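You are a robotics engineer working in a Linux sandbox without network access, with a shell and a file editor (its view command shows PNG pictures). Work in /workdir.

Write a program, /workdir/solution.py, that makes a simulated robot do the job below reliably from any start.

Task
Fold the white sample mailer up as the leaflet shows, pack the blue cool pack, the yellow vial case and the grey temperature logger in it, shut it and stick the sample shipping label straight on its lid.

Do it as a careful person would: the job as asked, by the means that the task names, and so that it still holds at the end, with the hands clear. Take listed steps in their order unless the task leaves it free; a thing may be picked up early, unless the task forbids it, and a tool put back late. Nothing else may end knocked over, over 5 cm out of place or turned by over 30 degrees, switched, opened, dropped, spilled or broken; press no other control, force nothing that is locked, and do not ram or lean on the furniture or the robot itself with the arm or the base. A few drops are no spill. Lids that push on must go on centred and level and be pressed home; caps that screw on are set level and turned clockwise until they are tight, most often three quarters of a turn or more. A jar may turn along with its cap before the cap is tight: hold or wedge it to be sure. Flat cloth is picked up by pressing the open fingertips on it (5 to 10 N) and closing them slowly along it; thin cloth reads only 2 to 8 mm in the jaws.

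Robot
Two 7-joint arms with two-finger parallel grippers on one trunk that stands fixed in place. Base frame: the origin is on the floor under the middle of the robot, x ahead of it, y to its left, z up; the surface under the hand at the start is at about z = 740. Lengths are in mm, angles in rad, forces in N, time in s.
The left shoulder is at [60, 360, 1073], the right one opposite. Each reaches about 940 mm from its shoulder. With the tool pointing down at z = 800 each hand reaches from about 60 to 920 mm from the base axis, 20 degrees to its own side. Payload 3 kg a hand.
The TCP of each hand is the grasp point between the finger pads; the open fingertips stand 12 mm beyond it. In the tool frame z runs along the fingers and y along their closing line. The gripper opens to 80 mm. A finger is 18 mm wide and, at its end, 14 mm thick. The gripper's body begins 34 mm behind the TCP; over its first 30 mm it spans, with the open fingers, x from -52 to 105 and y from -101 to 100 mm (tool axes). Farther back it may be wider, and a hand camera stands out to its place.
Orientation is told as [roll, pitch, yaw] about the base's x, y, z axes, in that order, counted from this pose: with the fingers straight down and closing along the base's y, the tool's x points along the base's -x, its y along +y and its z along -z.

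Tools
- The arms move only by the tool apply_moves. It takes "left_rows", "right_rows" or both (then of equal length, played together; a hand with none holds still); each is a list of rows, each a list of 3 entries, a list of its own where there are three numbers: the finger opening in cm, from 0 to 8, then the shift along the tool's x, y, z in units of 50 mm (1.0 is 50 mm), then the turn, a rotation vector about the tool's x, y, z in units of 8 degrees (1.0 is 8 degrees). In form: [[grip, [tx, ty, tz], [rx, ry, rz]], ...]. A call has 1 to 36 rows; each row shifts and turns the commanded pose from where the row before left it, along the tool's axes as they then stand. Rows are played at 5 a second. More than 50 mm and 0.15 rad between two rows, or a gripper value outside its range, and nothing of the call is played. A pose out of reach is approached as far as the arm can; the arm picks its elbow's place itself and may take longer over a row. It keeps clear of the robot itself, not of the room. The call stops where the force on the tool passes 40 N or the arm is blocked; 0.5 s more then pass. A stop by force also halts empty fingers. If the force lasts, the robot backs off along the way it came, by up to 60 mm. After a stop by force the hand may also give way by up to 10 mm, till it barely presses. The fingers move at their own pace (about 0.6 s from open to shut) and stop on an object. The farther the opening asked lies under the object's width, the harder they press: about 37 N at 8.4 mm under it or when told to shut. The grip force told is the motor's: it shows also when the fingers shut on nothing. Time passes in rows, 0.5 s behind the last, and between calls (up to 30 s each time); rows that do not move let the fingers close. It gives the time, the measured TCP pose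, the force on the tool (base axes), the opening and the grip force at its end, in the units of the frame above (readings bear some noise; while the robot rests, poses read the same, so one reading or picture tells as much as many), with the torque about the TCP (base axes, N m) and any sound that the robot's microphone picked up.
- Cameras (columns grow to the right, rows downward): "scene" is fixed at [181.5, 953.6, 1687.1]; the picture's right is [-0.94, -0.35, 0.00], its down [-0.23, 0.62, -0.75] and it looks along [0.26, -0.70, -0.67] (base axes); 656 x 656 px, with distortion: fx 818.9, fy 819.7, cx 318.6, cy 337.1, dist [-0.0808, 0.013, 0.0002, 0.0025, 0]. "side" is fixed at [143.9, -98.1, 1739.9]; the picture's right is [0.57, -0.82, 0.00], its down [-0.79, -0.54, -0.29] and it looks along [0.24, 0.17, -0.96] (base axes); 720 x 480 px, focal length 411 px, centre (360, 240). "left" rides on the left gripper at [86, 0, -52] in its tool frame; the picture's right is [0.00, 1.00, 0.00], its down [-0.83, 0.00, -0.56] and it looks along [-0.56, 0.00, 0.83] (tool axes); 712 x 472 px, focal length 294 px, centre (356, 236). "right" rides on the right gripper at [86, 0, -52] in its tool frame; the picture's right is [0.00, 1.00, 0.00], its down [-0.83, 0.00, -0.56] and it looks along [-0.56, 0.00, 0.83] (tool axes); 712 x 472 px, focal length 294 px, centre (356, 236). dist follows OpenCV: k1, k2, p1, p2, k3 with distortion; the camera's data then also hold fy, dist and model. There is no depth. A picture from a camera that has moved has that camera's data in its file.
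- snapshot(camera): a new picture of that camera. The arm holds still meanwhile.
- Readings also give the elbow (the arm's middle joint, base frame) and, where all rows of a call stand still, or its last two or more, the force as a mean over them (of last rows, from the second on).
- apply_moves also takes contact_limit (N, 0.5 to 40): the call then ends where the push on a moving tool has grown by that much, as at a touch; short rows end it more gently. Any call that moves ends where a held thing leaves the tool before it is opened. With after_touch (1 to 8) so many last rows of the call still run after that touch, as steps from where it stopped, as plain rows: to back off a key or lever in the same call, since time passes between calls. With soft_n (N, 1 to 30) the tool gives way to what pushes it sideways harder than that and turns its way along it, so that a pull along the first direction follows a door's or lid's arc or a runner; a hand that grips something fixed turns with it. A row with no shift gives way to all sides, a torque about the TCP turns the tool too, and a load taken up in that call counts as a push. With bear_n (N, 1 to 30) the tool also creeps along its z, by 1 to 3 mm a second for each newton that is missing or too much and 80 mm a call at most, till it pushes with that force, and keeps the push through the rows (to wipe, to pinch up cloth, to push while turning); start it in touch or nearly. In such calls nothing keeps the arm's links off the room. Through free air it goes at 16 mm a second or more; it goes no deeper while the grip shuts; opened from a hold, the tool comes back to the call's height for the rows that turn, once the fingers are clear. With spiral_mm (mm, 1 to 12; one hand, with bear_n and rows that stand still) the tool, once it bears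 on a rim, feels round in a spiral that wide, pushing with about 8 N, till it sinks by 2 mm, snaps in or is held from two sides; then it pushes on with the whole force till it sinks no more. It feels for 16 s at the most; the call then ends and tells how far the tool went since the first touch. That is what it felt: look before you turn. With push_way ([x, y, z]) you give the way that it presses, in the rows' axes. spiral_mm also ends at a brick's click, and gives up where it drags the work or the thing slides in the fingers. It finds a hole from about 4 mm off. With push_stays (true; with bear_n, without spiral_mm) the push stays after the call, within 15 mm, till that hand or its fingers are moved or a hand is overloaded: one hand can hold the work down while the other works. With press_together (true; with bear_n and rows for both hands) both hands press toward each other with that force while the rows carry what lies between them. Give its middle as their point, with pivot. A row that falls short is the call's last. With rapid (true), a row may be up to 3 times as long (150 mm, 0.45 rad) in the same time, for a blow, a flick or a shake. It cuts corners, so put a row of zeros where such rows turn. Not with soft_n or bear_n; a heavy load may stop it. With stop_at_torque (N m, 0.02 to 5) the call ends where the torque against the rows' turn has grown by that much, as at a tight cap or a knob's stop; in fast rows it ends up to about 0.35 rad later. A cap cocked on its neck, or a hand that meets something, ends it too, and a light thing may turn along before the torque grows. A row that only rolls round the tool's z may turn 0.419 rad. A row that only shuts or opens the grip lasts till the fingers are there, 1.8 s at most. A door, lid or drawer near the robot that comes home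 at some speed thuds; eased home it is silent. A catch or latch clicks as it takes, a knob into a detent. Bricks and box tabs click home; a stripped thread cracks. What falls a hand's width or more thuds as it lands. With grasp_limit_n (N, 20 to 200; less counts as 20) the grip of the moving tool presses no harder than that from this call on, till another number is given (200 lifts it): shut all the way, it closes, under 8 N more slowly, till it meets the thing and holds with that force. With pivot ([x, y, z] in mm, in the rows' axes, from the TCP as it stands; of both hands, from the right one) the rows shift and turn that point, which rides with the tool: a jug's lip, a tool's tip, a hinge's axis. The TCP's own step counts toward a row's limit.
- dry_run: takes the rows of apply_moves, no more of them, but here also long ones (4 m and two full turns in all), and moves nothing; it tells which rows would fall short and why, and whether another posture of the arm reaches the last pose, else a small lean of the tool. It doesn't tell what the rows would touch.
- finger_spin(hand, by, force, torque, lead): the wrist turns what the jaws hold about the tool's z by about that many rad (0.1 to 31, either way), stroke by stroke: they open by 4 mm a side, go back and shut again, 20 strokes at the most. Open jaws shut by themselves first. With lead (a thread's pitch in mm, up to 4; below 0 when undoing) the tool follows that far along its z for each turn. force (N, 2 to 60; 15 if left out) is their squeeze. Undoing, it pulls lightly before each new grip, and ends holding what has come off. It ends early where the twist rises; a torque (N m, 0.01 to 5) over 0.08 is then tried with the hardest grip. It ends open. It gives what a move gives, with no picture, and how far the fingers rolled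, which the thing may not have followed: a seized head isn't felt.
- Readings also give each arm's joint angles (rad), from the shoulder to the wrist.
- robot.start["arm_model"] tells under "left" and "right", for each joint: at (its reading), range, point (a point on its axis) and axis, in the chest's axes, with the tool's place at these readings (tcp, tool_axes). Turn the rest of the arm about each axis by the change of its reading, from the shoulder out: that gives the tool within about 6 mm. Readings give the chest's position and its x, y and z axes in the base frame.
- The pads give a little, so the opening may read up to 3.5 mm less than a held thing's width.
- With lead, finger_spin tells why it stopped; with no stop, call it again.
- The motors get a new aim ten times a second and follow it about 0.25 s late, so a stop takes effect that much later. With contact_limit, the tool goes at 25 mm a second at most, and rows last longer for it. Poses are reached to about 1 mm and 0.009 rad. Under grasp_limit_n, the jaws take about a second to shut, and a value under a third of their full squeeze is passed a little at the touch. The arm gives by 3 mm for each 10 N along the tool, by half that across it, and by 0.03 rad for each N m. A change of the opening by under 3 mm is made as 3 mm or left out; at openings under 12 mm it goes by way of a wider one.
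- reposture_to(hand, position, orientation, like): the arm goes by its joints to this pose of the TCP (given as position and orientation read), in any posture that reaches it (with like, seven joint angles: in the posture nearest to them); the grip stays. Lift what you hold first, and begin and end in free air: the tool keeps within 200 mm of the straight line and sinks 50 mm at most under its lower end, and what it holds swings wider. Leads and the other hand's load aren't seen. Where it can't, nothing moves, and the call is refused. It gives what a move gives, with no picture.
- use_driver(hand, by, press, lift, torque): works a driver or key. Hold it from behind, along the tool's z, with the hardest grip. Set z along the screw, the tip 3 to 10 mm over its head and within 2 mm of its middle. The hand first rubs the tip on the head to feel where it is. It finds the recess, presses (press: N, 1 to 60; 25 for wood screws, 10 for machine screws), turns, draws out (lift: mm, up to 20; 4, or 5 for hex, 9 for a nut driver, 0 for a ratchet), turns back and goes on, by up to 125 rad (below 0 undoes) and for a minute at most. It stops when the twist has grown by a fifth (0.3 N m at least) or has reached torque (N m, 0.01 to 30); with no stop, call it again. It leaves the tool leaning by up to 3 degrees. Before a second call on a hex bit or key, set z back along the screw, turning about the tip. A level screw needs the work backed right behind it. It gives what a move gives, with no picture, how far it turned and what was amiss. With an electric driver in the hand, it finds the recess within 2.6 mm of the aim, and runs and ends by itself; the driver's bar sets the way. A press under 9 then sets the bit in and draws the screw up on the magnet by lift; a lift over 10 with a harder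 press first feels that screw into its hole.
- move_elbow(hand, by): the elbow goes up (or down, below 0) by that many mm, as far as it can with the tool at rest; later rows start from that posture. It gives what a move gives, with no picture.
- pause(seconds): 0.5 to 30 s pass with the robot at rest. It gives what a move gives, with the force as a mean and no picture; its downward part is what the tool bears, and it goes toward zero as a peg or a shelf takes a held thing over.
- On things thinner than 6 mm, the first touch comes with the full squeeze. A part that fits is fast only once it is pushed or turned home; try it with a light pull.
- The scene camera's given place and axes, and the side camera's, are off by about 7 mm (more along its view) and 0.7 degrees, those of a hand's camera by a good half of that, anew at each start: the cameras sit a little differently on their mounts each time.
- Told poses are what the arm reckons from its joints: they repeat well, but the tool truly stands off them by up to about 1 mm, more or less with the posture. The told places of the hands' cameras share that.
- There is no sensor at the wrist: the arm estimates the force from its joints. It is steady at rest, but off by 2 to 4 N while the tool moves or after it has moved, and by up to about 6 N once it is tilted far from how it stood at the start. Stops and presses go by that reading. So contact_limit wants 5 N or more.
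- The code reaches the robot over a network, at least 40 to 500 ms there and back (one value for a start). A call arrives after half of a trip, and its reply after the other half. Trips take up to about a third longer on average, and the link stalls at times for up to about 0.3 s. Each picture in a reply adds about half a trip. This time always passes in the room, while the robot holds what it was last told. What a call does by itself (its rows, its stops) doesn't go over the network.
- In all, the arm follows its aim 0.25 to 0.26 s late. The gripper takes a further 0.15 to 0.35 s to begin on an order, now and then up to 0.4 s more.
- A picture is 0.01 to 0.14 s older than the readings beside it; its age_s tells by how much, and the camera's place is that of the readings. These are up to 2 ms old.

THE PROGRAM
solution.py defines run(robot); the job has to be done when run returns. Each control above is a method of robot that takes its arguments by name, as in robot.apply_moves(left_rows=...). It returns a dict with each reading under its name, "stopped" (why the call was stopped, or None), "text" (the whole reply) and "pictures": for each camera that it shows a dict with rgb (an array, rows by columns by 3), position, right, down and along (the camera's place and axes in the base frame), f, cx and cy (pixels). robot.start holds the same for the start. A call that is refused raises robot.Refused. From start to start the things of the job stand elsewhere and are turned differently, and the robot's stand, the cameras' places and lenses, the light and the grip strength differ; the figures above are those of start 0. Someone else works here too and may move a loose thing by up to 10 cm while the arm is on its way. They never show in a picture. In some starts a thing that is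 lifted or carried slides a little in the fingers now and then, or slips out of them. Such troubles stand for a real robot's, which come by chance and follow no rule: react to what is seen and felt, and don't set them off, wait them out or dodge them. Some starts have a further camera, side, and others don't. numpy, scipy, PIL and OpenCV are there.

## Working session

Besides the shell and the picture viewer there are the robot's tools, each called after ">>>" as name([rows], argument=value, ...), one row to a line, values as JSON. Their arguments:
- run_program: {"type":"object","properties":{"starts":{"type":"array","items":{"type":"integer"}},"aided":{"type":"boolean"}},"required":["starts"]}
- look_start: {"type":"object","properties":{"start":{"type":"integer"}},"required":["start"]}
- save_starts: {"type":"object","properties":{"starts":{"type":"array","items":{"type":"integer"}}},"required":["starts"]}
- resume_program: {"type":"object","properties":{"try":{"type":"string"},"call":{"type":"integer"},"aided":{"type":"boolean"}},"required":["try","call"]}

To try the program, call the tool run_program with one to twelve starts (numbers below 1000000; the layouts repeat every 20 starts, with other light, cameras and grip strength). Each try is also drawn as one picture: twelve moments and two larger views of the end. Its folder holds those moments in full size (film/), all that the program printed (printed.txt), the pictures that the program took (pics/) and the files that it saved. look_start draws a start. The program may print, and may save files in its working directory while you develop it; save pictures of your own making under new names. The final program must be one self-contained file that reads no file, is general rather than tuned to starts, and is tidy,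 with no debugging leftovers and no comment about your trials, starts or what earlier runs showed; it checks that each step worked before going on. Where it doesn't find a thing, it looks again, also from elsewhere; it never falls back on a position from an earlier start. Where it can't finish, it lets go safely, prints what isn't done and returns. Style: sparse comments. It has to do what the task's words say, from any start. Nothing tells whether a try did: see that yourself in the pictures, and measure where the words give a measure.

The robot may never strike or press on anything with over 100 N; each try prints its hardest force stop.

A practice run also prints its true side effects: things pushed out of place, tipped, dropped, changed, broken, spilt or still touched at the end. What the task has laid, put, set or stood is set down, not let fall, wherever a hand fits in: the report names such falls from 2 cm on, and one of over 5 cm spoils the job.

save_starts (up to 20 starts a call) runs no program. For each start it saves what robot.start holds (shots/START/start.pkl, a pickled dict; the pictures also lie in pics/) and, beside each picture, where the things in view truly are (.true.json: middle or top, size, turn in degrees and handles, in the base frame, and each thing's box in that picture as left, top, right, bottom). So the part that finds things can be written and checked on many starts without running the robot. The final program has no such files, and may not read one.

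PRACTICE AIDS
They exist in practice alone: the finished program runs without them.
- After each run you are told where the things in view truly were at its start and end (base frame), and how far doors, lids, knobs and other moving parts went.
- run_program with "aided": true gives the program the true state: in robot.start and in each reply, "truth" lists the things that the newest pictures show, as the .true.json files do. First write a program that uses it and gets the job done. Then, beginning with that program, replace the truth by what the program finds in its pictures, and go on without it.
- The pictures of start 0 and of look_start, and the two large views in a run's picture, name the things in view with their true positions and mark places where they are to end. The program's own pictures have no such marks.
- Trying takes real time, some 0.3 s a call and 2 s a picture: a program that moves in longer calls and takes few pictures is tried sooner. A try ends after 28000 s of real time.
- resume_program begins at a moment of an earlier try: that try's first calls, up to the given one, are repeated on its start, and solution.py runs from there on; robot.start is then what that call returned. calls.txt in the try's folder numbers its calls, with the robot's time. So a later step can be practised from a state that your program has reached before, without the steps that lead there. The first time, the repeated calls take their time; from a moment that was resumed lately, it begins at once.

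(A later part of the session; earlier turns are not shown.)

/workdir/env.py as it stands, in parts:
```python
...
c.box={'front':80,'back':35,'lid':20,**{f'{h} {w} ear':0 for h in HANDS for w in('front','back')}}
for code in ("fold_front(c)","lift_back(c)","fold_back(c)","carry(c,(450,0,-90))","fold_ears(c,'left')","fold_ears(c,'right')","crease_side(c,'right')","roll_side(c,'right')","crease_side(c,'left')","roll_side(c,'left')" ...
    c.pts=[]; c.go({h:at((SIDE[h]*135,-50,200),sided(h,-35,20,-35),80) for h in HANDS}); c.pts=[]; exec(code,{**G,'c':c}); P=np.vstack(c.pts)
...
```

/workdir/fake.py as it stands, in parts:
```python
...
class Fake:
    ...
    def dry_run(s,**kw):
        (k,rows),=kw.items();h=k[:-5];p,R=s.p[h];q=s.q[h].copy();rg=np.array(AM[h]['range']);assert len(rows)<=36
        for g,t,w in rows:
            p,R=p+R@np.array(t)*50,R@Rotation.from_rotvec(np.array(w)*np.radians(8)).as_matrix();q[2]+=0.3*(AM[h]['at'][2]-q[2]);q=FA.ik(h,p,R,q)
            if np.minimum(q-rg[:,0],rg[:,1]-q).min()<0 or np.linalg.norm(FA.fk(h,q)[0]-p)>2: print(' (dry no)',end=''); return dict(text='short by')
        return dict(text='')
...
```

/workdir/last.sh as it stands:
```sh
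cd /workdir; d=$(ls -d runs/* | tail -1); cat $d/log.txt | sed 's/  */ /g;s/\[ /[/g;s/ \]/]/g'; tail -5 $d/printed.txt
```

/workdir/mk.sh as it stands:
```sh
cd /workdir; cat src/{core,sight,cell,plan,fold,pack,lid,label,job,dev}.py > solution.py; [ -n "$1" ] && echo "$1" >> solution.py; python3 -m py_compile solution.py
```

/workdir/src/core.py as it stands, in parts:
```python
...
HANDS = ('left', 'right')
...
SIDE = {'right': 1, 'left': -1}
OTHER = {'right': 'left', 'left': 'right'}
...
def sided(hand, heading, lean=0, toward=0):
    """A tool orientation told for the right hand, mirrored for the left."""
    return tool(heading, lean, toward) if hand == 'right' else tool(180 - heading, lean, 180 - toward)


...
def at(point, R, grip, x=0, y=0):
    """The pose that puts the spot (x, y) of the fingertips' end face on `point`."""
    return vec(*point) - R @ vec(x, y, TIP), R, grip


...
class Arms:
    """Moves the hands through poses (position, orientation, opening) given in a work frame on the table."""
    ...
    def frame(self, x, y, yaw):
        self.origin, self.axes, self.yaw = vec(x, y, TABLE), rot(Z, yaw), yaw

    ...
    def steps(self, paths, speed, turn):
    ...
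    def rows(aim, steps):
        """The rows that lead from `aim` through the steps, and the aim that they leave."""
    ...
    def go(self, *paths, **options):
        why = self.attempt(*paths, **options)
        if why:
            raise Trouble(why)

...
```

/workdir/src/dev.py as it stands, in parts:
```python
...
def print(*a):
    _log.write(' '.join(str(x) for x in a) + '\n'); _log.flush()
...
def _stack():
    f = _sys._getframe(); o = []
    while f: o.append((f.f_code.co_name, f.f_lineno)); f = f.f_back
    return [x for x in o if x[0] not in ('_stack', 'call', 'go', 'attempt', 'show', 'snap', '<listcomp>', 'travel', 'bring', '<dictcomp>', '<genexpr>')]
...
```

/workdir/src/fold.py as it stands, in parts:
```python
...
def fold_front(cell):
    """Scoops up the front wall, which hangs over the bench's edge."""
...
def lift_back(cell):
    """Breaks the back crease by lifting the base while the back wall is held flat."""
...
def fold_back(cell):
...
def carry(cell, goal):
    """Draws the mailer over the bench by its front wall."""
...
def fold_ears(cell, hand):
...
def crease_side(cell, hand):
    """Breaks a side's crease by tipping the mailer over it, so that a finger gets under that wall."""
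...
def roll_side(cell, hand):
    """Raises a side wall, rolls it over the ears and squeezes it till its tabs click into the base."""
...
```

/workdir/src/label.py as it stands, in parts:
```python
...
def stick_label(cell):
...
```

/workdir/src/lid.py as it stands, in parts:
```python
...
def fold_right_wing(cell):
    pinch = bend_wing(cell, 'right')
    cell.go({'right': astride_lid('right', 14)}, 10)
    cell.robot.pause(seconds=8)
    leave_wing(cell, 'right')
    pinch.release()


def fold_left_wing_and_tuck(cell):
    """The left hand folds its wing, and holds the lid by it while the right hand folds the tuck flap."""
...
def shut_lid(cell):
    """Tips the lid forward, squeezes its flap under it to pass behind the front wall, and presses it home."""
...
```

```bash
cd /workdir; cat > probe.py <<'E'

class Rec(Cell):
    def attempt(s,paths,speed=200,turn=40,**k):
        paths={h:[p] if isinstance(p,tuple) else p for h,p in paths.items()}; line=[x for x in _stack() if x[0] not in ('bear','ease')][0]
        for h,st in s.steps(paths,500,80).items():
            for p,R,g in st:
                if not s.rec[h] or np.linalg.norm(p-s.rec[h][-1][0])+200*Rotation.from_matrix(R.T@s.rec[h][-1][1]).magnitude()>35: s.rec[h].append((p,R,line))
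            s.aim[h]=st[-1][:2]; s.grip[h]=st[-1][2]
        s.clicks+=1
    def opening(s,h): return 3
    def sync(s,h): pass
    glance=snap=sync
class NoPause:
    def __init__(s,r): s.start=r.start
    def pause(s,**k): pass
def view(c,x,y):
    c.frame(max(x,425),y,-90); return {h:at((SIDE[h]*135,-20,200),sided(h,-20,20,-20),80) for h in HANDS}
def run(robot):
    real=Arms(robot)
    for (x,y),codes in PROBES:
        for h in HANDS:
            V=view(real,x,y); real.attempt({OTHER[h]:at((-SIDE[h]*400,60,330),sided(OTHER[h],0),80)}); why=real.attempt({h:V[h]})
            if why: print(x,y,h,'view',why[:60])
            for code in codes:
                c=Rec(NoPause(robot)); c.rec={g:[] for g in HANDS}; c.go(view(c,x,y)); c.rec={g:[] for g in HANDS}; c.frame(x,y,-90)
                c.box.update(x=x,y=y,yaw=-90,front=80,back=35); exec(code,globals(),{'c':c}); rec=c.rec[h]
                if not rec: continue
                rec=[rec[k] for k in sorted(set(np.linspace(0,len(rec)-1,36).round().astype(int)))]; (p,R),rows=real.aim[h],[]
                for q,Q,_ in rec: rows.append([8.0,list(R.T@(q-p)/50),list(Rotation.from_matrix(R.T@Q).as_rotvec()/np.radians(8))]); p,R=q,Q
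                try: t=robot.dry_run(**{h+'_rows':rows})['text']
                except robot.Refused as e: print(code,'refused',str(e)[:80]); continue
                m=re.findall(r'row (\d+): ([^;(]*)[^\n]*?short by ([\d.]+) mm(?: and ([\d.]+))?',t)
                if m: print(x,y,h[0],code[-34:],'|',*[f"{rec[int(a)-1][2][0][:6]}:{rec[int(a)-1][2][1]} {w.replace(' at its end','').replace('joint ','j')[:28]}{float(d):.0f}/{r};" for a,w,d,r in m[:4]],len(m))
                elif 'short' in t: print(code,t[:200])
A=["fold_front(c)","lift_back(c)","fold_back(c)","carry(c,(c.origin[0]+83,c.origin[1]+67,-90))"]
B=["fold_ears(c,'left')","fold_ears(c,'right')","crease_side(c,'right')","roll_side(c,'right')","crease_side(c,'left')","c.locked.add('right');roll_side(c,'left')","fold_right_wing(c)","fold_left_wing_and_tuck(c)","c.box['back']=90;shut_lid(c)","peel_label=None;globals().update(peel_label=lambda c:0);stick_label(c)"]
PROBES=[((332,63),A),((332,8),A),((382,43),A),((382,-20),A),((432,-20),A),((482,113),A),((532,-20),A),((415,130),B),((415,75),B),((465,45),B),((530,180),B),((530,-20),B)]
E
bash mk.sh "$(cat probe.py)"
```

```text
(no output)
```

>>> run_program(starts=[3], aided=true)

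```text
start 3: the program ran to its end; ended at 189 s after 204 calls; force stops 0; side effects: none; picture: runs/052_start3/film.png
truly, at the start (base frame, mm): white sample mailer middle [574.0, -62.0, 741.0], turned -72.0 degrees; blue cool pack middle [537.0, 258.0, 748.0], turned -130.0 degrees; white sample mailer inside top [578.0, -61.0, 743.0], turned -72.0 degrees; yellow vial case middle [781.0, 265.0, 749.0], turned 170.0 degrees; grey temperature logger middle [543.0, -330.0, 748.0], turned -169.0 degrees; sample shipping label middle [709.0, -341.0, 815.0], turned -67.0 degrees; white sample mailer left lid wing middle [703.0, 90.0, 741.0], turned to 0.0 degrees (shut 90.0, open 0.0); white sample mailer left back ear middle [618.0, 74.0, 741.0], turned to 0.0 degrees (shut 90.0, open 0.0); white sample mailer right front ear middle [531.0, -197.0, 741.0], turned to -0.0 degrees (shut 90.0, open 0.0); white sample mailer left inner wall middle [515.0, 115.0, 741.0], turned to 0.0 degrees (shut 90.0, open 0.0); white sample mailer left wall top middle [525.0, 85.0, 741.0], turned to 0.0 degrees (shut 90.0, open 0.0); white sample mailer right inner wall middle [633.0, -239.0, 741.0], turned to 0.0 degrees (shut 90.0, open 0.0); white sample mailer right wall top middle [623.0, -209.0, 741.0], turned to 0.0 degrees (shut 90.0, open 0.0); white sample mailer right outer wall middle [613.0, -178.0, 741.0], turned to -0.0 degrees (shut 90.0, open 0.0); white sample mailer left outer wall middle [536.0, 54.0, 741.0], turned to -0.0 degrees (shut 90.0, open 0.0); white sample mailer lid middle [735.0, -8.0, 741.0], turned to -0.0 degrees (shut 90.0, open 0.0)
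truly, at the end (base frame, mm): white sample mailer middle [574.0, -62.0, 741.0], turned -72.0 degrees; blue cool pack middle [537.0, 258.0, 748.0], turned -130.0 degrees; white sample mailer inside top [578.0, -61.0, 743.0], turned -72.0 degrees; yellow vial case middle [781.0, 265.0, 749.0], turned 170.0 degrees; grey temperature logger middle [543.0, -330.0, 748.0], turned -169.0 degrees; sample shipping label middle [709.0, -341.0, 815.0], turned -67.0 degrees; white sample mailer right front ear middle [531.0, -197.0, 741.0], turned to -0.0 degrees (shut 90.0, open 0.0); white sample mailer front wall middle [494.0, -89.0, 741.0], turned to 0.0 degrees (shut 90.0, open 0.0); white sample mailer right outer wall middle [613.0, -178.0, 741.0], turned to -0.0 degrees (shut 90.0, open 0.0); white sample mailer right wall top middle [623.0, -209.0, 741.0], turned to 0.0 degrees (shut 90.0, open 0.0); white sample mailer right inner wall middle [633.0, -239.0, 741.0], turned to 0.0 degrees (shut 90.0, open 0.0); white sample mailer right back ear middle [691.0, -144.0, 741.0], turned to 0.0 degrees (shut 90.0, open 0.0); white sample mailer left front ear middle [458.0, 20.0, 741.0], turned to -0.0 degrees (shut 90.0, open 0.0); white sample mailer back wall middle [656.0, -35.0, 741.0], turned to -0.0 degrees (shut 90.0, open 0.0); white sample mailer left outer wall middle [536.0, 54.0, 741.0], turned to -0.0 degrees (shut 90.0, open 0.0); white sample mailer left wall top middle [525.0, 85.0, 741.0], turned to 0.0 degrees (shut 90.0, open 0.0)
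truly, parts that move: white sample mailer left lid wing turns from 90 (shut) to 0 (open) degrees: 0 at the start, 0 to 0 on the way, 0 at the end; white sample mailer left back ear turns from 90 (shut) to 0 (open) degrees: 0 at the start, 0 to 0 on the way, 0 at the end; white sample mailer right front ear turns from 90 (shut) to 0 (open) degrees: -0 at the start, -0 to -0 on the way, -0 at the end; white sample mailer left inner wall turns from 90 (shut) to 0 (open) degrees: 0 at the start, 0 to 0 on the way, 0 at the end; white sample mailer left wall top turns from 90 (shut) to 0 (open) degrees: 0 at the start, 0 to 0 on the way, 0 at the end; white sample mailer right inner wall turns from 90 (shut) to 0 (open) degrees: 0 at the start, 0 to 0 on the way, 0 at the end; white sample mailer right wall top turns from 90 (shut) to 0 (open) degrees: 0 at the start, 0 to 0 on the way, 0 at the end; white sample mailer right outer wall turns from 90 (shut) to 0 (open) degrees: -0 at the start, -0 to -0 on the way, -0 at the end
```

```bash
cd /workdir; ./last.sh | cut -c1-230
```

```text
332 63 l fold_front(c) | fold_f:787 j2, 4 35/0.122; 1
332 63 l lift_back(c) | __init:752 j2, 4 64/0.209; 1
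332 8 l fold_front(c) | fold_f:787 the arm would meet the robot31/0.0; 1
382 43 l fold_front(c) | fold_f:787 the arm would meet the robot4/0.0; 1
382 -20 l fold_front(c) | fold_f:787 the arm would meet the robot4/0.0; 1
415 130 l fold_ears(c,'left') | fold_e:870 j6, 7 7/0.0; 1
415 130 l fold_ears(c,'right') | releas:769 j4 6/0.0; 1
415 130 l crease_side(c,'right') | releas:769 j4 6/0.0; 1
530 -20 r l_label=lambda c:0);stick_label(c) | stick_:1237 j6, 7 9/0.052; 1
```

```bash
cd /workdir; grep -h "OOR" runs/*/log.txt | cut -c1-260 | awk 'NR%6==1' | head -8; grep -h -A1 "OOR" runs/04[5-9]*/log.txt runs/051*/log.txt | cut -c1-200 | head -12
```

```text
  ! ['right hand OOR: row 9 (row 9: joint 7 at its end (1 is at the shoulder); short by 3.0 mm and 0.105 rad)']
  ! 27 right hand OOR: row 3 (row 3: the arm would meet the other arm; short by 26.0 mm and 0.0 rad)
  ! 37 right hand OOR: row 8 (row 8: the arm would meet the other arm; short by 5.0 mm and 0.0 rad)
  ! 34 right hand OOR: row 4 (row 4: the arm is stretched; short by 4.0 mm and 0.0 rad)
  ! 16 right hand OOR: row 1 (row 1: the arm would meet the other arm; short by 6.0 mm and 0.017 rad)
  ! 28 right hand OOR: row 11 (row 11: the arm would meet the robot's body; short by 6.0 mm and 0.052 rad) / stopped in row 12 (right hand): the force on the tool passed its limit at 41 N 
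  ! 22 left hand OOR: row 11 (row 11: the arm is stretched; short by 18.0 mm and 0.017 rad)
  ! 267 left hand OOR: row 35 (row 35: joint 2, 6 at its end (1 is at the shoulder); short by 4.0 mm and 0.07 rad)
[267 t=608 TROUBLE out of reach] l[-183.3   44.8  139.1] e[0. 0. 0.] F[ 2 -1 -2] g59 | box [0. 0. 1.] y0.0 t0 bw=91 lbe=90 lfe=90 liw=88 llw=10 low=90 lwt=91 l=23 rlw=91 tf=14
--
  ! 22 left hand OOR: row 11 (row 11: the arm is stretched; short by 18.0 mm and 0.017 rad)
[22 t=41 TROUBLE out of reach] l[  8.3 -30.8 292.1] e[0. 0. 0.] F[-1  1  0] g80 | box [195.3  60.6   1. ] y-73.0 t0 
```

```bash
cd /workdir && cat mk.sh && wc -l src/*.py && cat src/core.py
```

```text
cd /workdir; cat src/{core,sight,cell,plan,fold,pack,lid,label,job,dev}.py > solution.py; [ -n "$1" ] && echo "$1" >> solution.py; python3 -m py_compile solution.py
   85 src/cell.py
  222 src/core.py
   76 src/dev.py
  206 src/fold.py
   65 src/job.py
   55 src/label.py
   92 src/lid.py
  163 src/pack.py
  121 src/plan.py
  301 src/sight.py
 1386 total
import re
from functools import partial
from itertools import islice
from typing import Callable, NamedTuple

import cv2
import numpy as np
from scipy.ndimage import maximum_filter
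from scipy.spatial.transform import Rotation

HANDS = ('left', 'right')
X, Y, Z = np.eye(3)
DOWN = np.diag([-1.0, 1.0, -1.0])
TABLE = 740.0
TIP = 12.3
SIDE = {'right': 1, 'left': -1}
OTHER = {'right': 'left', 'left': 'right'}
HINGE_V, HINGE_U, EAR_U, CARD = 56.5, 93.3, 90.5, 1.5


class Trouble(Exception):
    """A step went wrong in a way that another try may mend."""


class GiveUp(Exception):
    """The job can't be finished."""


def vec(*a):
    return np.array(a, float)


def unit(v):
    return np.asarray(v, float) / np.linalg.norm(v)


def rot(axis, deg):
    return Rotation.from_rotvec(unit(axis) * np.radians(deg)).as_matrix()


def sin(deg):
    return np.sin(np.radians(deg))


def cos(deg):
    return np.cos(np.radians(deg))


def wrap(deg, period=360):
    return (deg + period / 2) % period - period / 2


def span(a, b, step):
    return np.linspace(a, b, int(np.ceil(abs(b - a) / step)) + 1)


def tool(heading, lean=0, toward=0):
    """Fingers down, the camera toward `heading`, the wrist leaning by `lean` toward `toward`."""
    return rot([-sin(toward), cos(toward), 0], lean) @ rot(Z, heading - 180) @ DOWN


def sided(hand, heading, lean=0, toward=0):
    """A tool orientation told for the right hand, mirrored for the left."""
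    return tool(heading, lean, toward) if hand == 'right' else tool(180 - heading, lean, 180 - toward)


def split(R, hand):
    """A tool orientation as lean vector and heading, the heading kept inside the wrist's range."""
    up = -R[:, 2]
    axis = np.cross(Z, up)
    lean = axis * np.arctan2(np.linalg.norm(axis), up[2]) / max(np.linalg.norm(axis), 1e-9)
    x = Rotation.from_rotvec(-lean).apply(R[:, 0])
    middle = 105 if hand == 'left' else 255
    return np.append(lean, middle + wrap(np.degrees(np.arctan2(x[1], x[0])) - middle))


def join(s):
    return Rotation.from_rotvec(s[:3]).as_matrix() @ tool(s[3])


def at(point, R, grip, x=0, y=0):
    """The pose that puts the spot (x, y) of the fingertips' end face on `point`."""
    return vec(*point) - R @ vec(x, y, TIP), R, grip


def foot(point, R, grip):
    """The pose with the fingertips' middle over `point` and their lowest corner at its height."""
    drop = 9 * abs(R[2, 0]) + (grip / 2 + 14) * abs(R[2, 1])
    return at(vec(*point) + drop * Z, R, grip)


def against(point, normal, R, grip=0, finger=None, overlap=0):
    """The pose in which the fingertips, or the one farthest along `finger`, touch a panel's face at `point`."""
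    n = R.T @ normal
    half, y = (grip / 2 + 14, 0) if finger is None else (7, np.sign(R[:, 1] @ finger) * (grip / 2 + 7))
    return at(point + normal * (CARD + 9 * abs(n[0]) + half * abs(n[1]) + overlap * max(0, n[2])), R, grip, y=y)


def turned(pose, pivot, axis, deg, shift=(0, 0, 0)):
    Q = rot(axis, deg)
    return pivot + Q @ (pose[0] - pivot) + shift, Q @ pose[1], pose[2]


def moved(pose, *by):
    return pose[0] + by, pose[1], pose[2]


def raised(pose, by):
    return moved(pose, 0, 0, by)


def gripping(pose, grip):
    return pose[0], pose[1], grip


class Arms:
    """Moves the hands through poses (position, orientation, opening) given in a work frame on the table."""

    def __init__(self, robot):
        self.robot, self.read = robot, robot.start
        self.clicks, self.pushes = 0, {}
        self.frame(0, 0, 0)
        self.aim = {h: self.measured(h) for h in HANDS}
        self.grip = {h: self.opening(h) for h in HANDS}

    def measured(self, hand):
        R = Rotation.from_euler('xyz', self.read[hand + '_orientation']).as_matrix() @ DOWN
        return vec(*self.read[hand + '_position']), R

    def opening(self, hand):
        return self.read[hand + '_opening']

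    def sync(self, hand):
        self.aim[hand] = self.measured(hand)

    def frame(self, x, y, yaw):
        self.origin, self.axes, self.yaw = vec(x, y, TABLE), rot(Z, yaw), yaw

    def local(self, p):
        return (np.asarray(p) - self.origin) @ self.axes

    def pose(self, hand):
        p, R = self.aim[hand]
        return self.local(p), self.axes.T @ R, self.grip[hand]

    def steps(self, paths, speed, turn):
        last = {h: self.aim[h] for h in paths}
        out = {h: [] for h in paths}
        for k in range(max(map(len, paths.values()))):
            legs, n = {}, 1
            for h, path in paths.items():
                p, R, grip = path[min(k, len(path) - 1)]
                p, R = self.origin + self.axes @ p, self.axes @ R
                a, b = split(last[h][1], h), split(R, h)
                if abs(wrap(b[3] - a[3])) < 15:
                    b[3] = a[3] + wrap(b[3] - a[3])
                angle = np.degrees(np.linalg.norm(b[:3] - a[:3])) + abs(b[3] - a[3])
                n = max(n, int(np.ceil(5 * max(np.linalg.norm(p - last[h][0]) / speed, angle / turn) - 0.02)))
                legs[h] = last[h][0], p, a, b, grip
                last[h] = p, R
            for h, (p0, p, a, b, grip) in legs.items():
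                out[h] += [(p0 + (p - p0) * t, join(a + (b - a) * t), grip) for t in np.arange(1, n + 1) / n]
        return out

    @staticmethod
    def rows(aim, steps):
        """The rows that lead from `aim` through the steps, and the aim that they leave."""
        (p, R), rows = aim, []
        for q, Q, grip in steps:
            shift, twist = R.T @ (q - p) / 50, Rotation.from_matrix(R.T @ Q).as_rotvec() / np.radians(8)
            shift, twist = shift / max(1, np.linalg.norm(shift) / 0.999), twist / max(1, np.linalg.norm(twist) / 1.07)
            rows.append([float(np.clip(grip / 10, 0, 8)), list(shift), list(twist)])
            p, R = p + R @ shift * 50, R @ Rotation.from_rotvec(twist * np.radians(8)).as_matrix()
        return rows, (p, R)

    def reaches(self, hand, path):
        (p, R), rows = self.aim[hand], []
        for q, Q, _ in self.steps({hand: path}, 600, 100)[hand]:
            rows.append([8.0, list(R.T @ (q - p) / 50), list(Rotation.from_matrix(R.T @ Q).as_rotvec() / np.radians(8))])
            p, R = q, Q
        return 'short by' not in self.robot.dry_run(**{hand + '_rows': rows})['text']

    def go(self, *paths, **options):
        why = self.attempt(*paths, **options)
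        if why:
            raise Trouble(why)

    def attempt(self, paths, speed=200, turn=40, wait=0, loaded=False, **options):
        """Plays each hand's poses in step and returns why that stopped early, if it did."""
        paths = {h: [p] if isinstance(p, tuple) else p for h, p in paths.items()}
        steps = {h: s + s[-1:] * wait for h, s in self.steps(paths, speed, turn).items()}
        self.pushes = {h: n for h, n in self.pushes.items() if h not in paths}
        done, total = 0, max(map(len, steps.values()))
        while done < total:
            rows = {}
            for h in paths:
                rows[h + '_rows'], self.aim[h] = self.rows(self.aim[h], steps[h][done:done + 36])
                self.grip[h] = rows[h + '_rows'][-1][0] * 10
            self.read = self.robot.apply_moves(**rows, **options)
            self.clicks += str(self.read.get('heard') or '').count('click')
            why = self.read['stopped'] or ('out of reach' if 'out of reach' in self.read['text'] else None)
            idle = {h: self.pose(h) for h in HANDS if h not in paths and self.read['stopped']}
            for h in [*paths, *idle] if why or 'bear_n' in options else ():
                self.sync(h)
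            for h, pose in idle.items():
                if h in self.pushes:
                    self.bear(h, self.pushes[h])
                elif f'{h} hand' not in why and np.linalg.norm(pose[0] - self.pose(h)[0]) > 2:
                    self.attempt({h: pose}, 15)
            if why and (loaded or 'left the tool' not in why):
                return why
            done += int(re.search(r'row (\d+)', why)[1]) if why else 36

    def bear(self, hand, newtons):
        """Pushes down where the hand stands, and goes on pushing till it is moved."""
        pose = self.pose(hand)
        self.go({hand: pose}, wait=8, bear_n=newtons, push_way=list(-pose[1][2]), push_stays=True)
        self.pushes[hand] = newtons

    def ease(self, hand, rise=24):
        self.go({hand: raised(self.pose(hand), rise)}, 25)
        self.sync(hand)
```

```bash
cd /workdir && cat src/sight.py
```

```text
BRIGHT, WARM = vec(1, 1, 1) / 3, vec(1, -0.7, -0.3)
BLUE, YELLOW, GREEN = vec(-1, 0, 1), vec(0.5, 0.5, -1), vec(-1.2, 2, -0.8)


def placed(points, pose):
    return np.asarray(points) @ rot(Z, pose[2]).T + vec(pose[0], pose[1], TABLE)


def spot(state):
    return state['x'], state['y'], state['yaw']


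def outline(u, v, z):
    return vec(*[(u[i], v[j], z) for i, j in ((0, 0), (1, 0), (1, 1), (0, 1), (0, 0))])


def along(line, step):
    """Evenly spread spots on a polyline, each with the line's direction there."""
    spots, ways = [], []
    for a, b in zip(line, line[1:]):
        n = max(1, int(np.linalg.norm(b - a) / step))
        spots += [a + (b - a) * (k + 0.5) / n for k in range(n)]
        ways += [unit(b - a)] * n
    return vec(*spots), vec(*ways)


class View:
    """A hand camera's picture, as the logarithm of its colours, with the fingers masked."""

    def __init__(self, picture, hand, opening, mount):
        self.hand, self.picture, self.mount = hand, picture, mount
        self.log = np.log(cv2.GaussianBlur(picture['rgb'].astype('f4'), (0, 0), 0.8) + 6)
        self.f, self.middle = picture['f'], vec(picture['cx'], picture['cy']) - 0.5
        self.clear = np.zeros(self.log.shape[:2], 'u1')
        self.clear[3:-3, 3:-3] = 1
        to_camera = vec((0, 1, 0), (-0.83, 0, -0.56), (-0.56, 0, 0.83))
        for s in (-1, 1):
            finger = vec(*[(x, s * (opening / 2 + y), z) for x in (-16, 16) for y, z in ((-7, 19), (20, 19), (-7, -45), (38, -45), (34, -20))])
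            p = (finger - vec(86, 0, -52)) @ to_camera.T
            cv2.fillConvexPoly(self.clear, cv2.convexHull((self.middle + self.f * p[:, :2] / p[:, 2:]).astype('i4')), 0)

    def camera(self):
        axes, mount = vec(*[self.picture[k] for k in ('right', 'down', 'along')]), self.mount[self.hand]
        return self.picture['position'] + mount[:3] @ axes, Rotation.from_rotvec(np.radians(mount[3:])).as_matrix() @ axes

    def project(self, points):
        eye, axes = self.camera()
        p = (points - eye) @ axes.T
        return self.middle + self.f * p[..., :2] / np.maximum(p[..., 2:], 1)

    def trace(self, points, ways):
        """Where edge spots fall in the picture, and the unit normals there that point off their face."""
        p = self.project(points)
        t = self.project(points + ways) - p
        return p, t[..., ::-1] * (-1, 1) / (np.linalg.norm(t, axis=-1, keepdims=True) + 1e-9)

    def sample(self, image, p):
        flat = np.clip(p, -9, 9999).astype('f4').reshape(-1, p.shape[-2], 2)
        return cv2.remap(image, flat, None, cv2.INTER_LINEAR).reshape(p.shape[:-1] + image.shape[2:])

    def step(self, p, normal, reach):
        """The colour inside less the colour outside, or zero where the picture doesn't show both."""
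        inside, outside = p - reach * normal, p + reach * normal
        seen = self.sample(self.clear, inside) * self.sample(self.clear, outside)
        return (self.sample(self.log, inside) - self.sample(self.log, outside)) * seen[..., None], seen


class Edges(NamedTuple):
    """Spots on edges that run anticlockwise round their face, as the camera sees it."""
    part: np.ndarray
    spots: np.ndarray
    ways: np.ndarray
    signed: np.ndarray
    unsigned: np.ndarray

    def only(self, keep):
        return Edges(*(field[keep] for field in self))

    def response(self, step):
        return (step * self.signed).sum(-1) + self.unsigned * np.abs(step @ BRIGHT)


class Solid:
    """A rigid thing: a coloured box by its three ranges, outlines on it, and the size and colour of a patch on its top."""

    def __init__(self, ranges=None, colour=None, marks=(), patch=None):
        self.ranges, self.colour, self.marks, self.patch = ranges, colour, marks, patch

    def edges(self, state, view):
        lines = list(self.marks)
        if self.colour is not None:
            eye = (view.camera()[0] - placed(0 * Z, spot(state))) @ rot(Z, state['yaw'])
            rim = outline(*self.ranges[:2], 0)
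            for a, b in zip(rim, rim[1:]):
                z = 1 if np.cross(b - a, eye - a)[2] < -0.12 * eye[2] * np.linalg.norm(b - a) else self.ranges[2][1] - 1
                lines.append((vec(0.94 * a + 0.06 * b, 0.06 * a + 0.94 * b) + z * Z, self.colour))
        fields = []
        for line, colour in lines:
            spots, ways = along(line, max(np.ptp(line, axis=0).max() / 25, 5))
            fields.append((np.zeros(len(spots), int), spots, ways, np.tile(colour, (len(spots), 1)), np.zeros(len(spots))))
        return Edges(*map(np.concatenate, zip(*fields)))

    def world(self, state, edges):
        return placed(edges.spots, spot(state)), edges.ways @ rot(Z, state['yaw']).T


ITEMS = {'cool pack': Solid(((-40.5, 40.5), (-24, 24), (0, 17)), 2 * BLUE, patch=(45, BLUE)),
         'vial case': Solid(((-35.5, 35.5), (-22.5, 22.5), (0, 18)), 2 * YELLOW, patch=(45, YELLOW)),
         'logger': Solid(((-32.5, 32.5), (-17.5, 17.5), (0, 16)), -3 * BRIGHT, [(outline((-26, 7), (-3, 11.5), 16), 2 * BRIGHT)], (12, GREEN))}
FEEDER = Solid(((-58, 58), (-12, 99), (0, 75)), -2 * BRIGHT, [(outline((-35, 35), (-40, 40), 75), 3 * BRIGHT)], (55, BRIGHT))
LEAFLET = Solid(marks=[(vec((-210, 75, 150), (-210, 0, 2), (210, 0, 2), (210, 75, 150)), 9 * WARM + BRIGHT)])
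BENCH = Solid(marks=[(vec((-480, 0, 0), (480, 0, 0)), vec(-1, 0, 3))])


def mailer_panels():
    """Each panel's parent, the two ends of its crease and its cut edges, on the flat blank."""
    panels = {'base': (None, None, []),
              'front': ('base', [(EAR_U, -HINGE_V), (-EAR_U, -HINGE_V)], [[(s * 11, -113.5), (s * EAR_U, -113.5)] for s in (-1, 1)]),
              'back': ('base', [(-EAR_U, HINGE_V), (EAR_U, HINGE_V)], []),
              'lid': ('back', [(-82, 114.4), (82, 114.4)], []),
              'tuck': ('lid', [(-77, 224.1), (77, 224.1)], [[(s * u, v) for u, v in TUCK] for s in (-1, 1)])}
    for h, s in SIDE.items():
        def panel(parent, u, v0, v1, *cuts):
            return parent, [(s * u, v) for v in sorted((v0, v1))[::-s]], [[(s * a, b) for a, b in cut] for cut in cuts]
        for wall, t in (('front', -1), ('back', 1)):
            panels[f'{h} {wall} ear'] = panel(wall, EAR_U, t * 59.5, t * 112, [(u, t * v) for u, v in EAR])
        panels[h + ' wall'] = panel('base', HINGE_U, -HINGE_V, HINGE_V, *[[(HINGE_U, t * 57.5), (151.3, t * 57.5)] for t in (-1, 1)])
        panels[h + ' top'] = panel(h + ' wall', 151.3, -54, 54)
        panels[h + ' inner'] = panel(h + ' top', 158.2, -53.5, 53.5, [(158.2, -53.5), (213.3, -50.5), (213.3, 50.5), (158.2, 53.5)])
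        panels[h + ' wing'] = panel('lid', 82, 116, 217, WING)
    return panels


EAR = [(EAR_U, 59.5), (142, 59.5), (142, 96), (117, 112), (EAR_U, 112)]
WING = [(82, 116), (100, 124), (115, 140), (131, 165), (131, 200), (82, 217)]
TUCK = [(77, 224.1), (77, 255), (71, 269.5), (57, 275.5), (0, 275.5)]


class Mailer:
    """The mailer as panels on creases; a state gives its place and each crease's angle."""

    def __init__(self):
        self.panels = mailer_panels()
        self.names = list(self.panels)
        lift = lambda line: np.column_stack([line, np.full(len(line), CARD)])
        self.crease = {n: lift(crease) for n, (parent, crease, _) in self.panels.items() if parent}
        self.hull, rows = {}, []
        for k, (name, (parent, _, cuts)) in enumerate(self.panels.items()):
            lines = [(lift(cut), -1) for cut in cuts]
            lines += [(line, self.names.index(n)) for n, line in self.crease.items() if name in (n, self.panels[n][0])]
            outline = np.vstack([line for line, _ in lines])
            self.hull[name] = lift(cv2.convexHull(outline[:, :2].astype('f4'))[:, 0])
            for line, joint in lines:
                spots, ways = along(line, 7)
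                ways *= np.sign(np.cross(spots - outline.mean(0), ways)[:, 2:])
                rows.append((np.full(len(spots), k), np.full(len(spots), joint), spots, ways))
        self.part, self.joint, self.spots, self.ways = map(np.concatenate, zip(*rows))

    def frames(self, state):
        turn, shift = [rot(Z, state['yaw'])], [vec(state['x'], state['y'], TABLE)]
        for name, (a, b) in self.crease.items():
            parent, fold = self.names.index(self.panels[name][0]), rot(b - a, state[name])
            shift.append(shift[parent] + turn[parent] @ (a - fold @ a))
            turn.append(turn[parent] @ fold)
        return vec(*turn), vec(*shift)

    def world(self, state, edges):
        turn, shift = self.frames(state)
        return np.einsum('nij,nj->ni', turn[edges.part], edges.spots) + shift[edges.part], np.einsum('nij,nj->ni', turn[edges.part], edges.ways)

    def depth(self, state, eye, points):
        """For each point and panel, how far behind the point the sight line meets the panel."""
        behind = []
        for hull, turn, shift in zip(self.hull.values(), *self.frames(state)):
            start, ray = (eye - shift) @ turn, (points - eye) @ turn
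            t = (CARD - start[2]) / (ray[:, 2] + 1e-9)
            hit = (start + t[:, None] * ray)[:, None] - hull
            inside = (np.cross(np.roll(hull, -1, 0) - hull, hit)[..., 2] > 0).all(1) & (t > 0)
            behind.append(np.where(inside, (t - 1) * np.linalg.norm(ray, axis=1), np.inf))
        return vec(*behind).T

    def edges(self, state, view):
        eye = view.camera()[0]
        turn, shift = self.frames(state)
        ray = np.einsum('kj,kji->ki', eye - shift, turn)[self.part] - self.spots
        ray /= np.linalg.norm(ray, axis=1, keepdims=True)
        face, out, cut = np.sign(ray[:, 2:]), np.cross(self.ways, Z), self.joint < 0
        fold = np.where(cut, 0, vec(0, *[state[n] for n in self.crease])[self.joint])
        mitre = CARD * np.tan(np.radians(np.clip(fold, -90, 90) / 2))[:, None] * out
        core = cut & ((ray * out).sum(1) > 0.35)
        near = Edges(self.part, self.spots + face * (CARD * Z - mitre), face * self.ways, core[:, None] * BRIGHT * 3, ~core * 4.0)
        far = Edges(self.part, self.spots - face * CARD * Z, -face * self.ways, core[:, None] * BRIGHT * 3, 0.0 * core)
        edges = Edges(*map(np.concatenate, zip(near.only(cut | (np.abs(fold) > 25)), far.only(core))))
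        points, ways = self.world(state, edges)
        side = np.cross(ways, eye - points)
        side /= np.linalg.norm(side, axis=1, keepdims=True)
        own = np.arange(len(self.names)) == edges.part[:, None]
        inner, outer = self.depth(state, eye, points - 2 * side), self.depth(state, eye, points + 4 * side)
        hidden = ((np.minimum(inner, outer) < -4) & ~own).any(1)
        rim = np.isinf(outer).all(1) & np.isfinite(inner).any(1)
        return edges._replace(signed=edges.signed + rim[:, None] * WARM * 9).only(~hidden)


def agreement(shape, state, view, edges):
    """How well each edge spot is borne out by the picture, from 0 to 1, and whether it is in sight."""
    p, normal = view.trace(*shape.world(state, edges))
    step, seen = view.step(p + vec(-1, 0, 1)[:, None, None] * normal, normal, 1.5)
    return np.tanh(np.clip(edges.response(step).max(0) * 1.6, 0, None)), seen.min(0) > 0


def merit(shape, state, views):
    """The share of the edges that the pictures bear out; those out of sight count for little."""
    good, seen = map(np.concatenate, zip(*(agreement(shape, state, v, shape.edges(state, v)) for v in views)))
    return (good * seen).sum() / (seen.sum() + 0.25 * (~seen).sum() + 1e-9)


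def search(shape, state, views, reach, yaws, pitch, best):
    """The likeliest places of a shape within `reach` of the state's, for some changes of its turn."""
    xs, ys = (np.arange(-(r // pitch), r // pitch + 1) * pitch for r in reach)
    shifts = np.stack(np.meshgrid(xs, ys, [0], indexing='ij'), -1).reshape(-1, 1, 3)
    score, centre = np.zeros((len(yaws), len(shifts))), vec(state['x'], state['y'], 0)
    for view in views:
        edges = shape.edges(state, view)
        edges = edges.only(slice(None, None, len(edges.part) // 130 + 1))
        points, ways = shape.world(state, edges)
        wide = np.clip(0.8 * pitch * view.f / np.linalg.norm(points.mean(0) - view.camera()[0]), 2.5, 9)
        for k, yaw in enumerate(yaws):
            R = rot(Z, yaw)
            step, seen = view.step(*view.trace((points - centre) @ R.T + centre + shifts, ways @ R.T), wide)
            score[k] += (np.tanh(edges.response(step)) - 0.25 * seen).mean(1)
    score = score.reshape(len(yaws), len(xs), len(ys))
    peaks = np.argwhere(score == maximum_filter(score, 5))
    peaks = peaks[np.argsort(-score[tuple(peaks.T)])[:best]]
    return [{**state, 'x': state['x'] + xs[i], 'y': state['y'] + ys[j], 'yaw': state['yaw'] + yaws[k]} for k, i, j in peaks]


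def refine(shape, state, views, free, reaches=(9, 5, 3, 2), mount=None):
    """Pulls the shape's edges onto the pictures'. `free` gives the leeway of what may change; a mount is fitted too."""
    hands = HANDS if mount else ()
    leeway = vec(*free.values(), *[4, 4, 7, 0.5, 0.5, 0.5] * len(hands))
    x = vec(*[state[k] for k in free], *[m for h in hands for m in mount[h]])
    prior = np.where(np.arange(len(x)) < len(free), x, 0)

    def take(x):
        for k, h in enumerate(hands):
            mount[h] = x[len(free):].reshape(-1, 6)[k]
        return {**state, **dict(zip(free, x))}

    for reach in reaches:
        now, matches = take(x), []
        for view in views:
            edges = shape.edges(now, view)
            p, normal = view.trace(*shape.world(now, edges))
            offsets = np.arange(-reach - 0.5, reach + 1, 0.5)
            step, seen = view.step(p + offsets[:, None, None] * normal, normal, 1.2)
            response = edges.response(step)
            peak = np.pad((response[1:-1] >= response[2:]) & (response[1:-1] > response[:-2]), ((1, 1), (0, 0)))
            worth = peak * np.tanh(2 * response) * np.exp(-0.7 * (offsets[:, None] / reach) ** 2)
            weight = worth.max(0) * seen.min(0)
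            matches.append((view, edges, p + offsets[worth.argmax(0), None] * normal, normal, weight * (weight > 0.15)))

        def misses(x):
            now = take(x)
            return np.concatenate([((v.project(shape.world(now, e)[0]) - goal) * n).sum(1) for v, e, goal, n, _ in matches])

        base, miss = np.concatenate([m[-1] for m in matches]), misses(x)
        J = vec(*[(misses(x + 0.05 * e) - miss) / 0.05 for e in np.eye(len(x))]).T
        change = 0 * x
        for scale in reach * vec(1, 0.6, 0.4, 0.3, 0.3):
            w = 0.1 * base / (1 + ((miss + J @ change) / scale) ** 2) ** 2
            change = np.linalg.solve(J.T @ (w[:, None] * J) + np.diag(leeway ** -2), (prior - x) / leeway ** 2 - J.T @ (w * miss))
        x = x + change
    return take(x)


PLACE = {'x': 100, 'y': 100, 'yaw': 50}


def locate(shape, state, views, reach, yaws, pitch=7, best=6):
    found = [refine(shape, s, views, PLACE) for s in search(shape, state, views, reach, yaws, pitch, best)]
    return max(((merit(shape, s, views), s) for s in found), key=lambda pair: pair[0])


def patches(shape, view, edge):
    """The places on the bench where a solid's patch of colour stands out most."""
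    (size, colour), pitch = shape.patch, 4
    spots = np.stack(np.meshgrid(np.arange(edge, edge + 500, pitch), np.arange(-650, 650, pitch), [TABLE + shape.ranges[2][1]]), -1)[:, :, 0]
    p, n = view.project(spots), size // pitch | 1
    tint, seen = view.sample(view.log, p) @ colour, view.sample(view.clear, p).astype(float)
    mean = lambda n: cv2.blur(tint * seen, (n, n)) / (cv2.blur(seen, (n, n)) + 0.05)
    score = seen * (mean(n) - mean(3 * n))
    peaks = (score == maximum_filter(score, 15)) & (score > 0.15)
    return spots[peaks][np.argsort(-score[peaks])[:3], :2]


def discover(shape, views, edge):
    """A solid's likeliest place in any one of the pictures, with its merit."""
    found = [locate(shape, dict(x=x, y=y, yaw=0), [view], (24, 24), np.arange(0, 360, 12), 6, 2) for view in views for x, y in patches(shape, view, edge)]
    return max(found, key=lambda pair: pair[0], default=(0, None))
```

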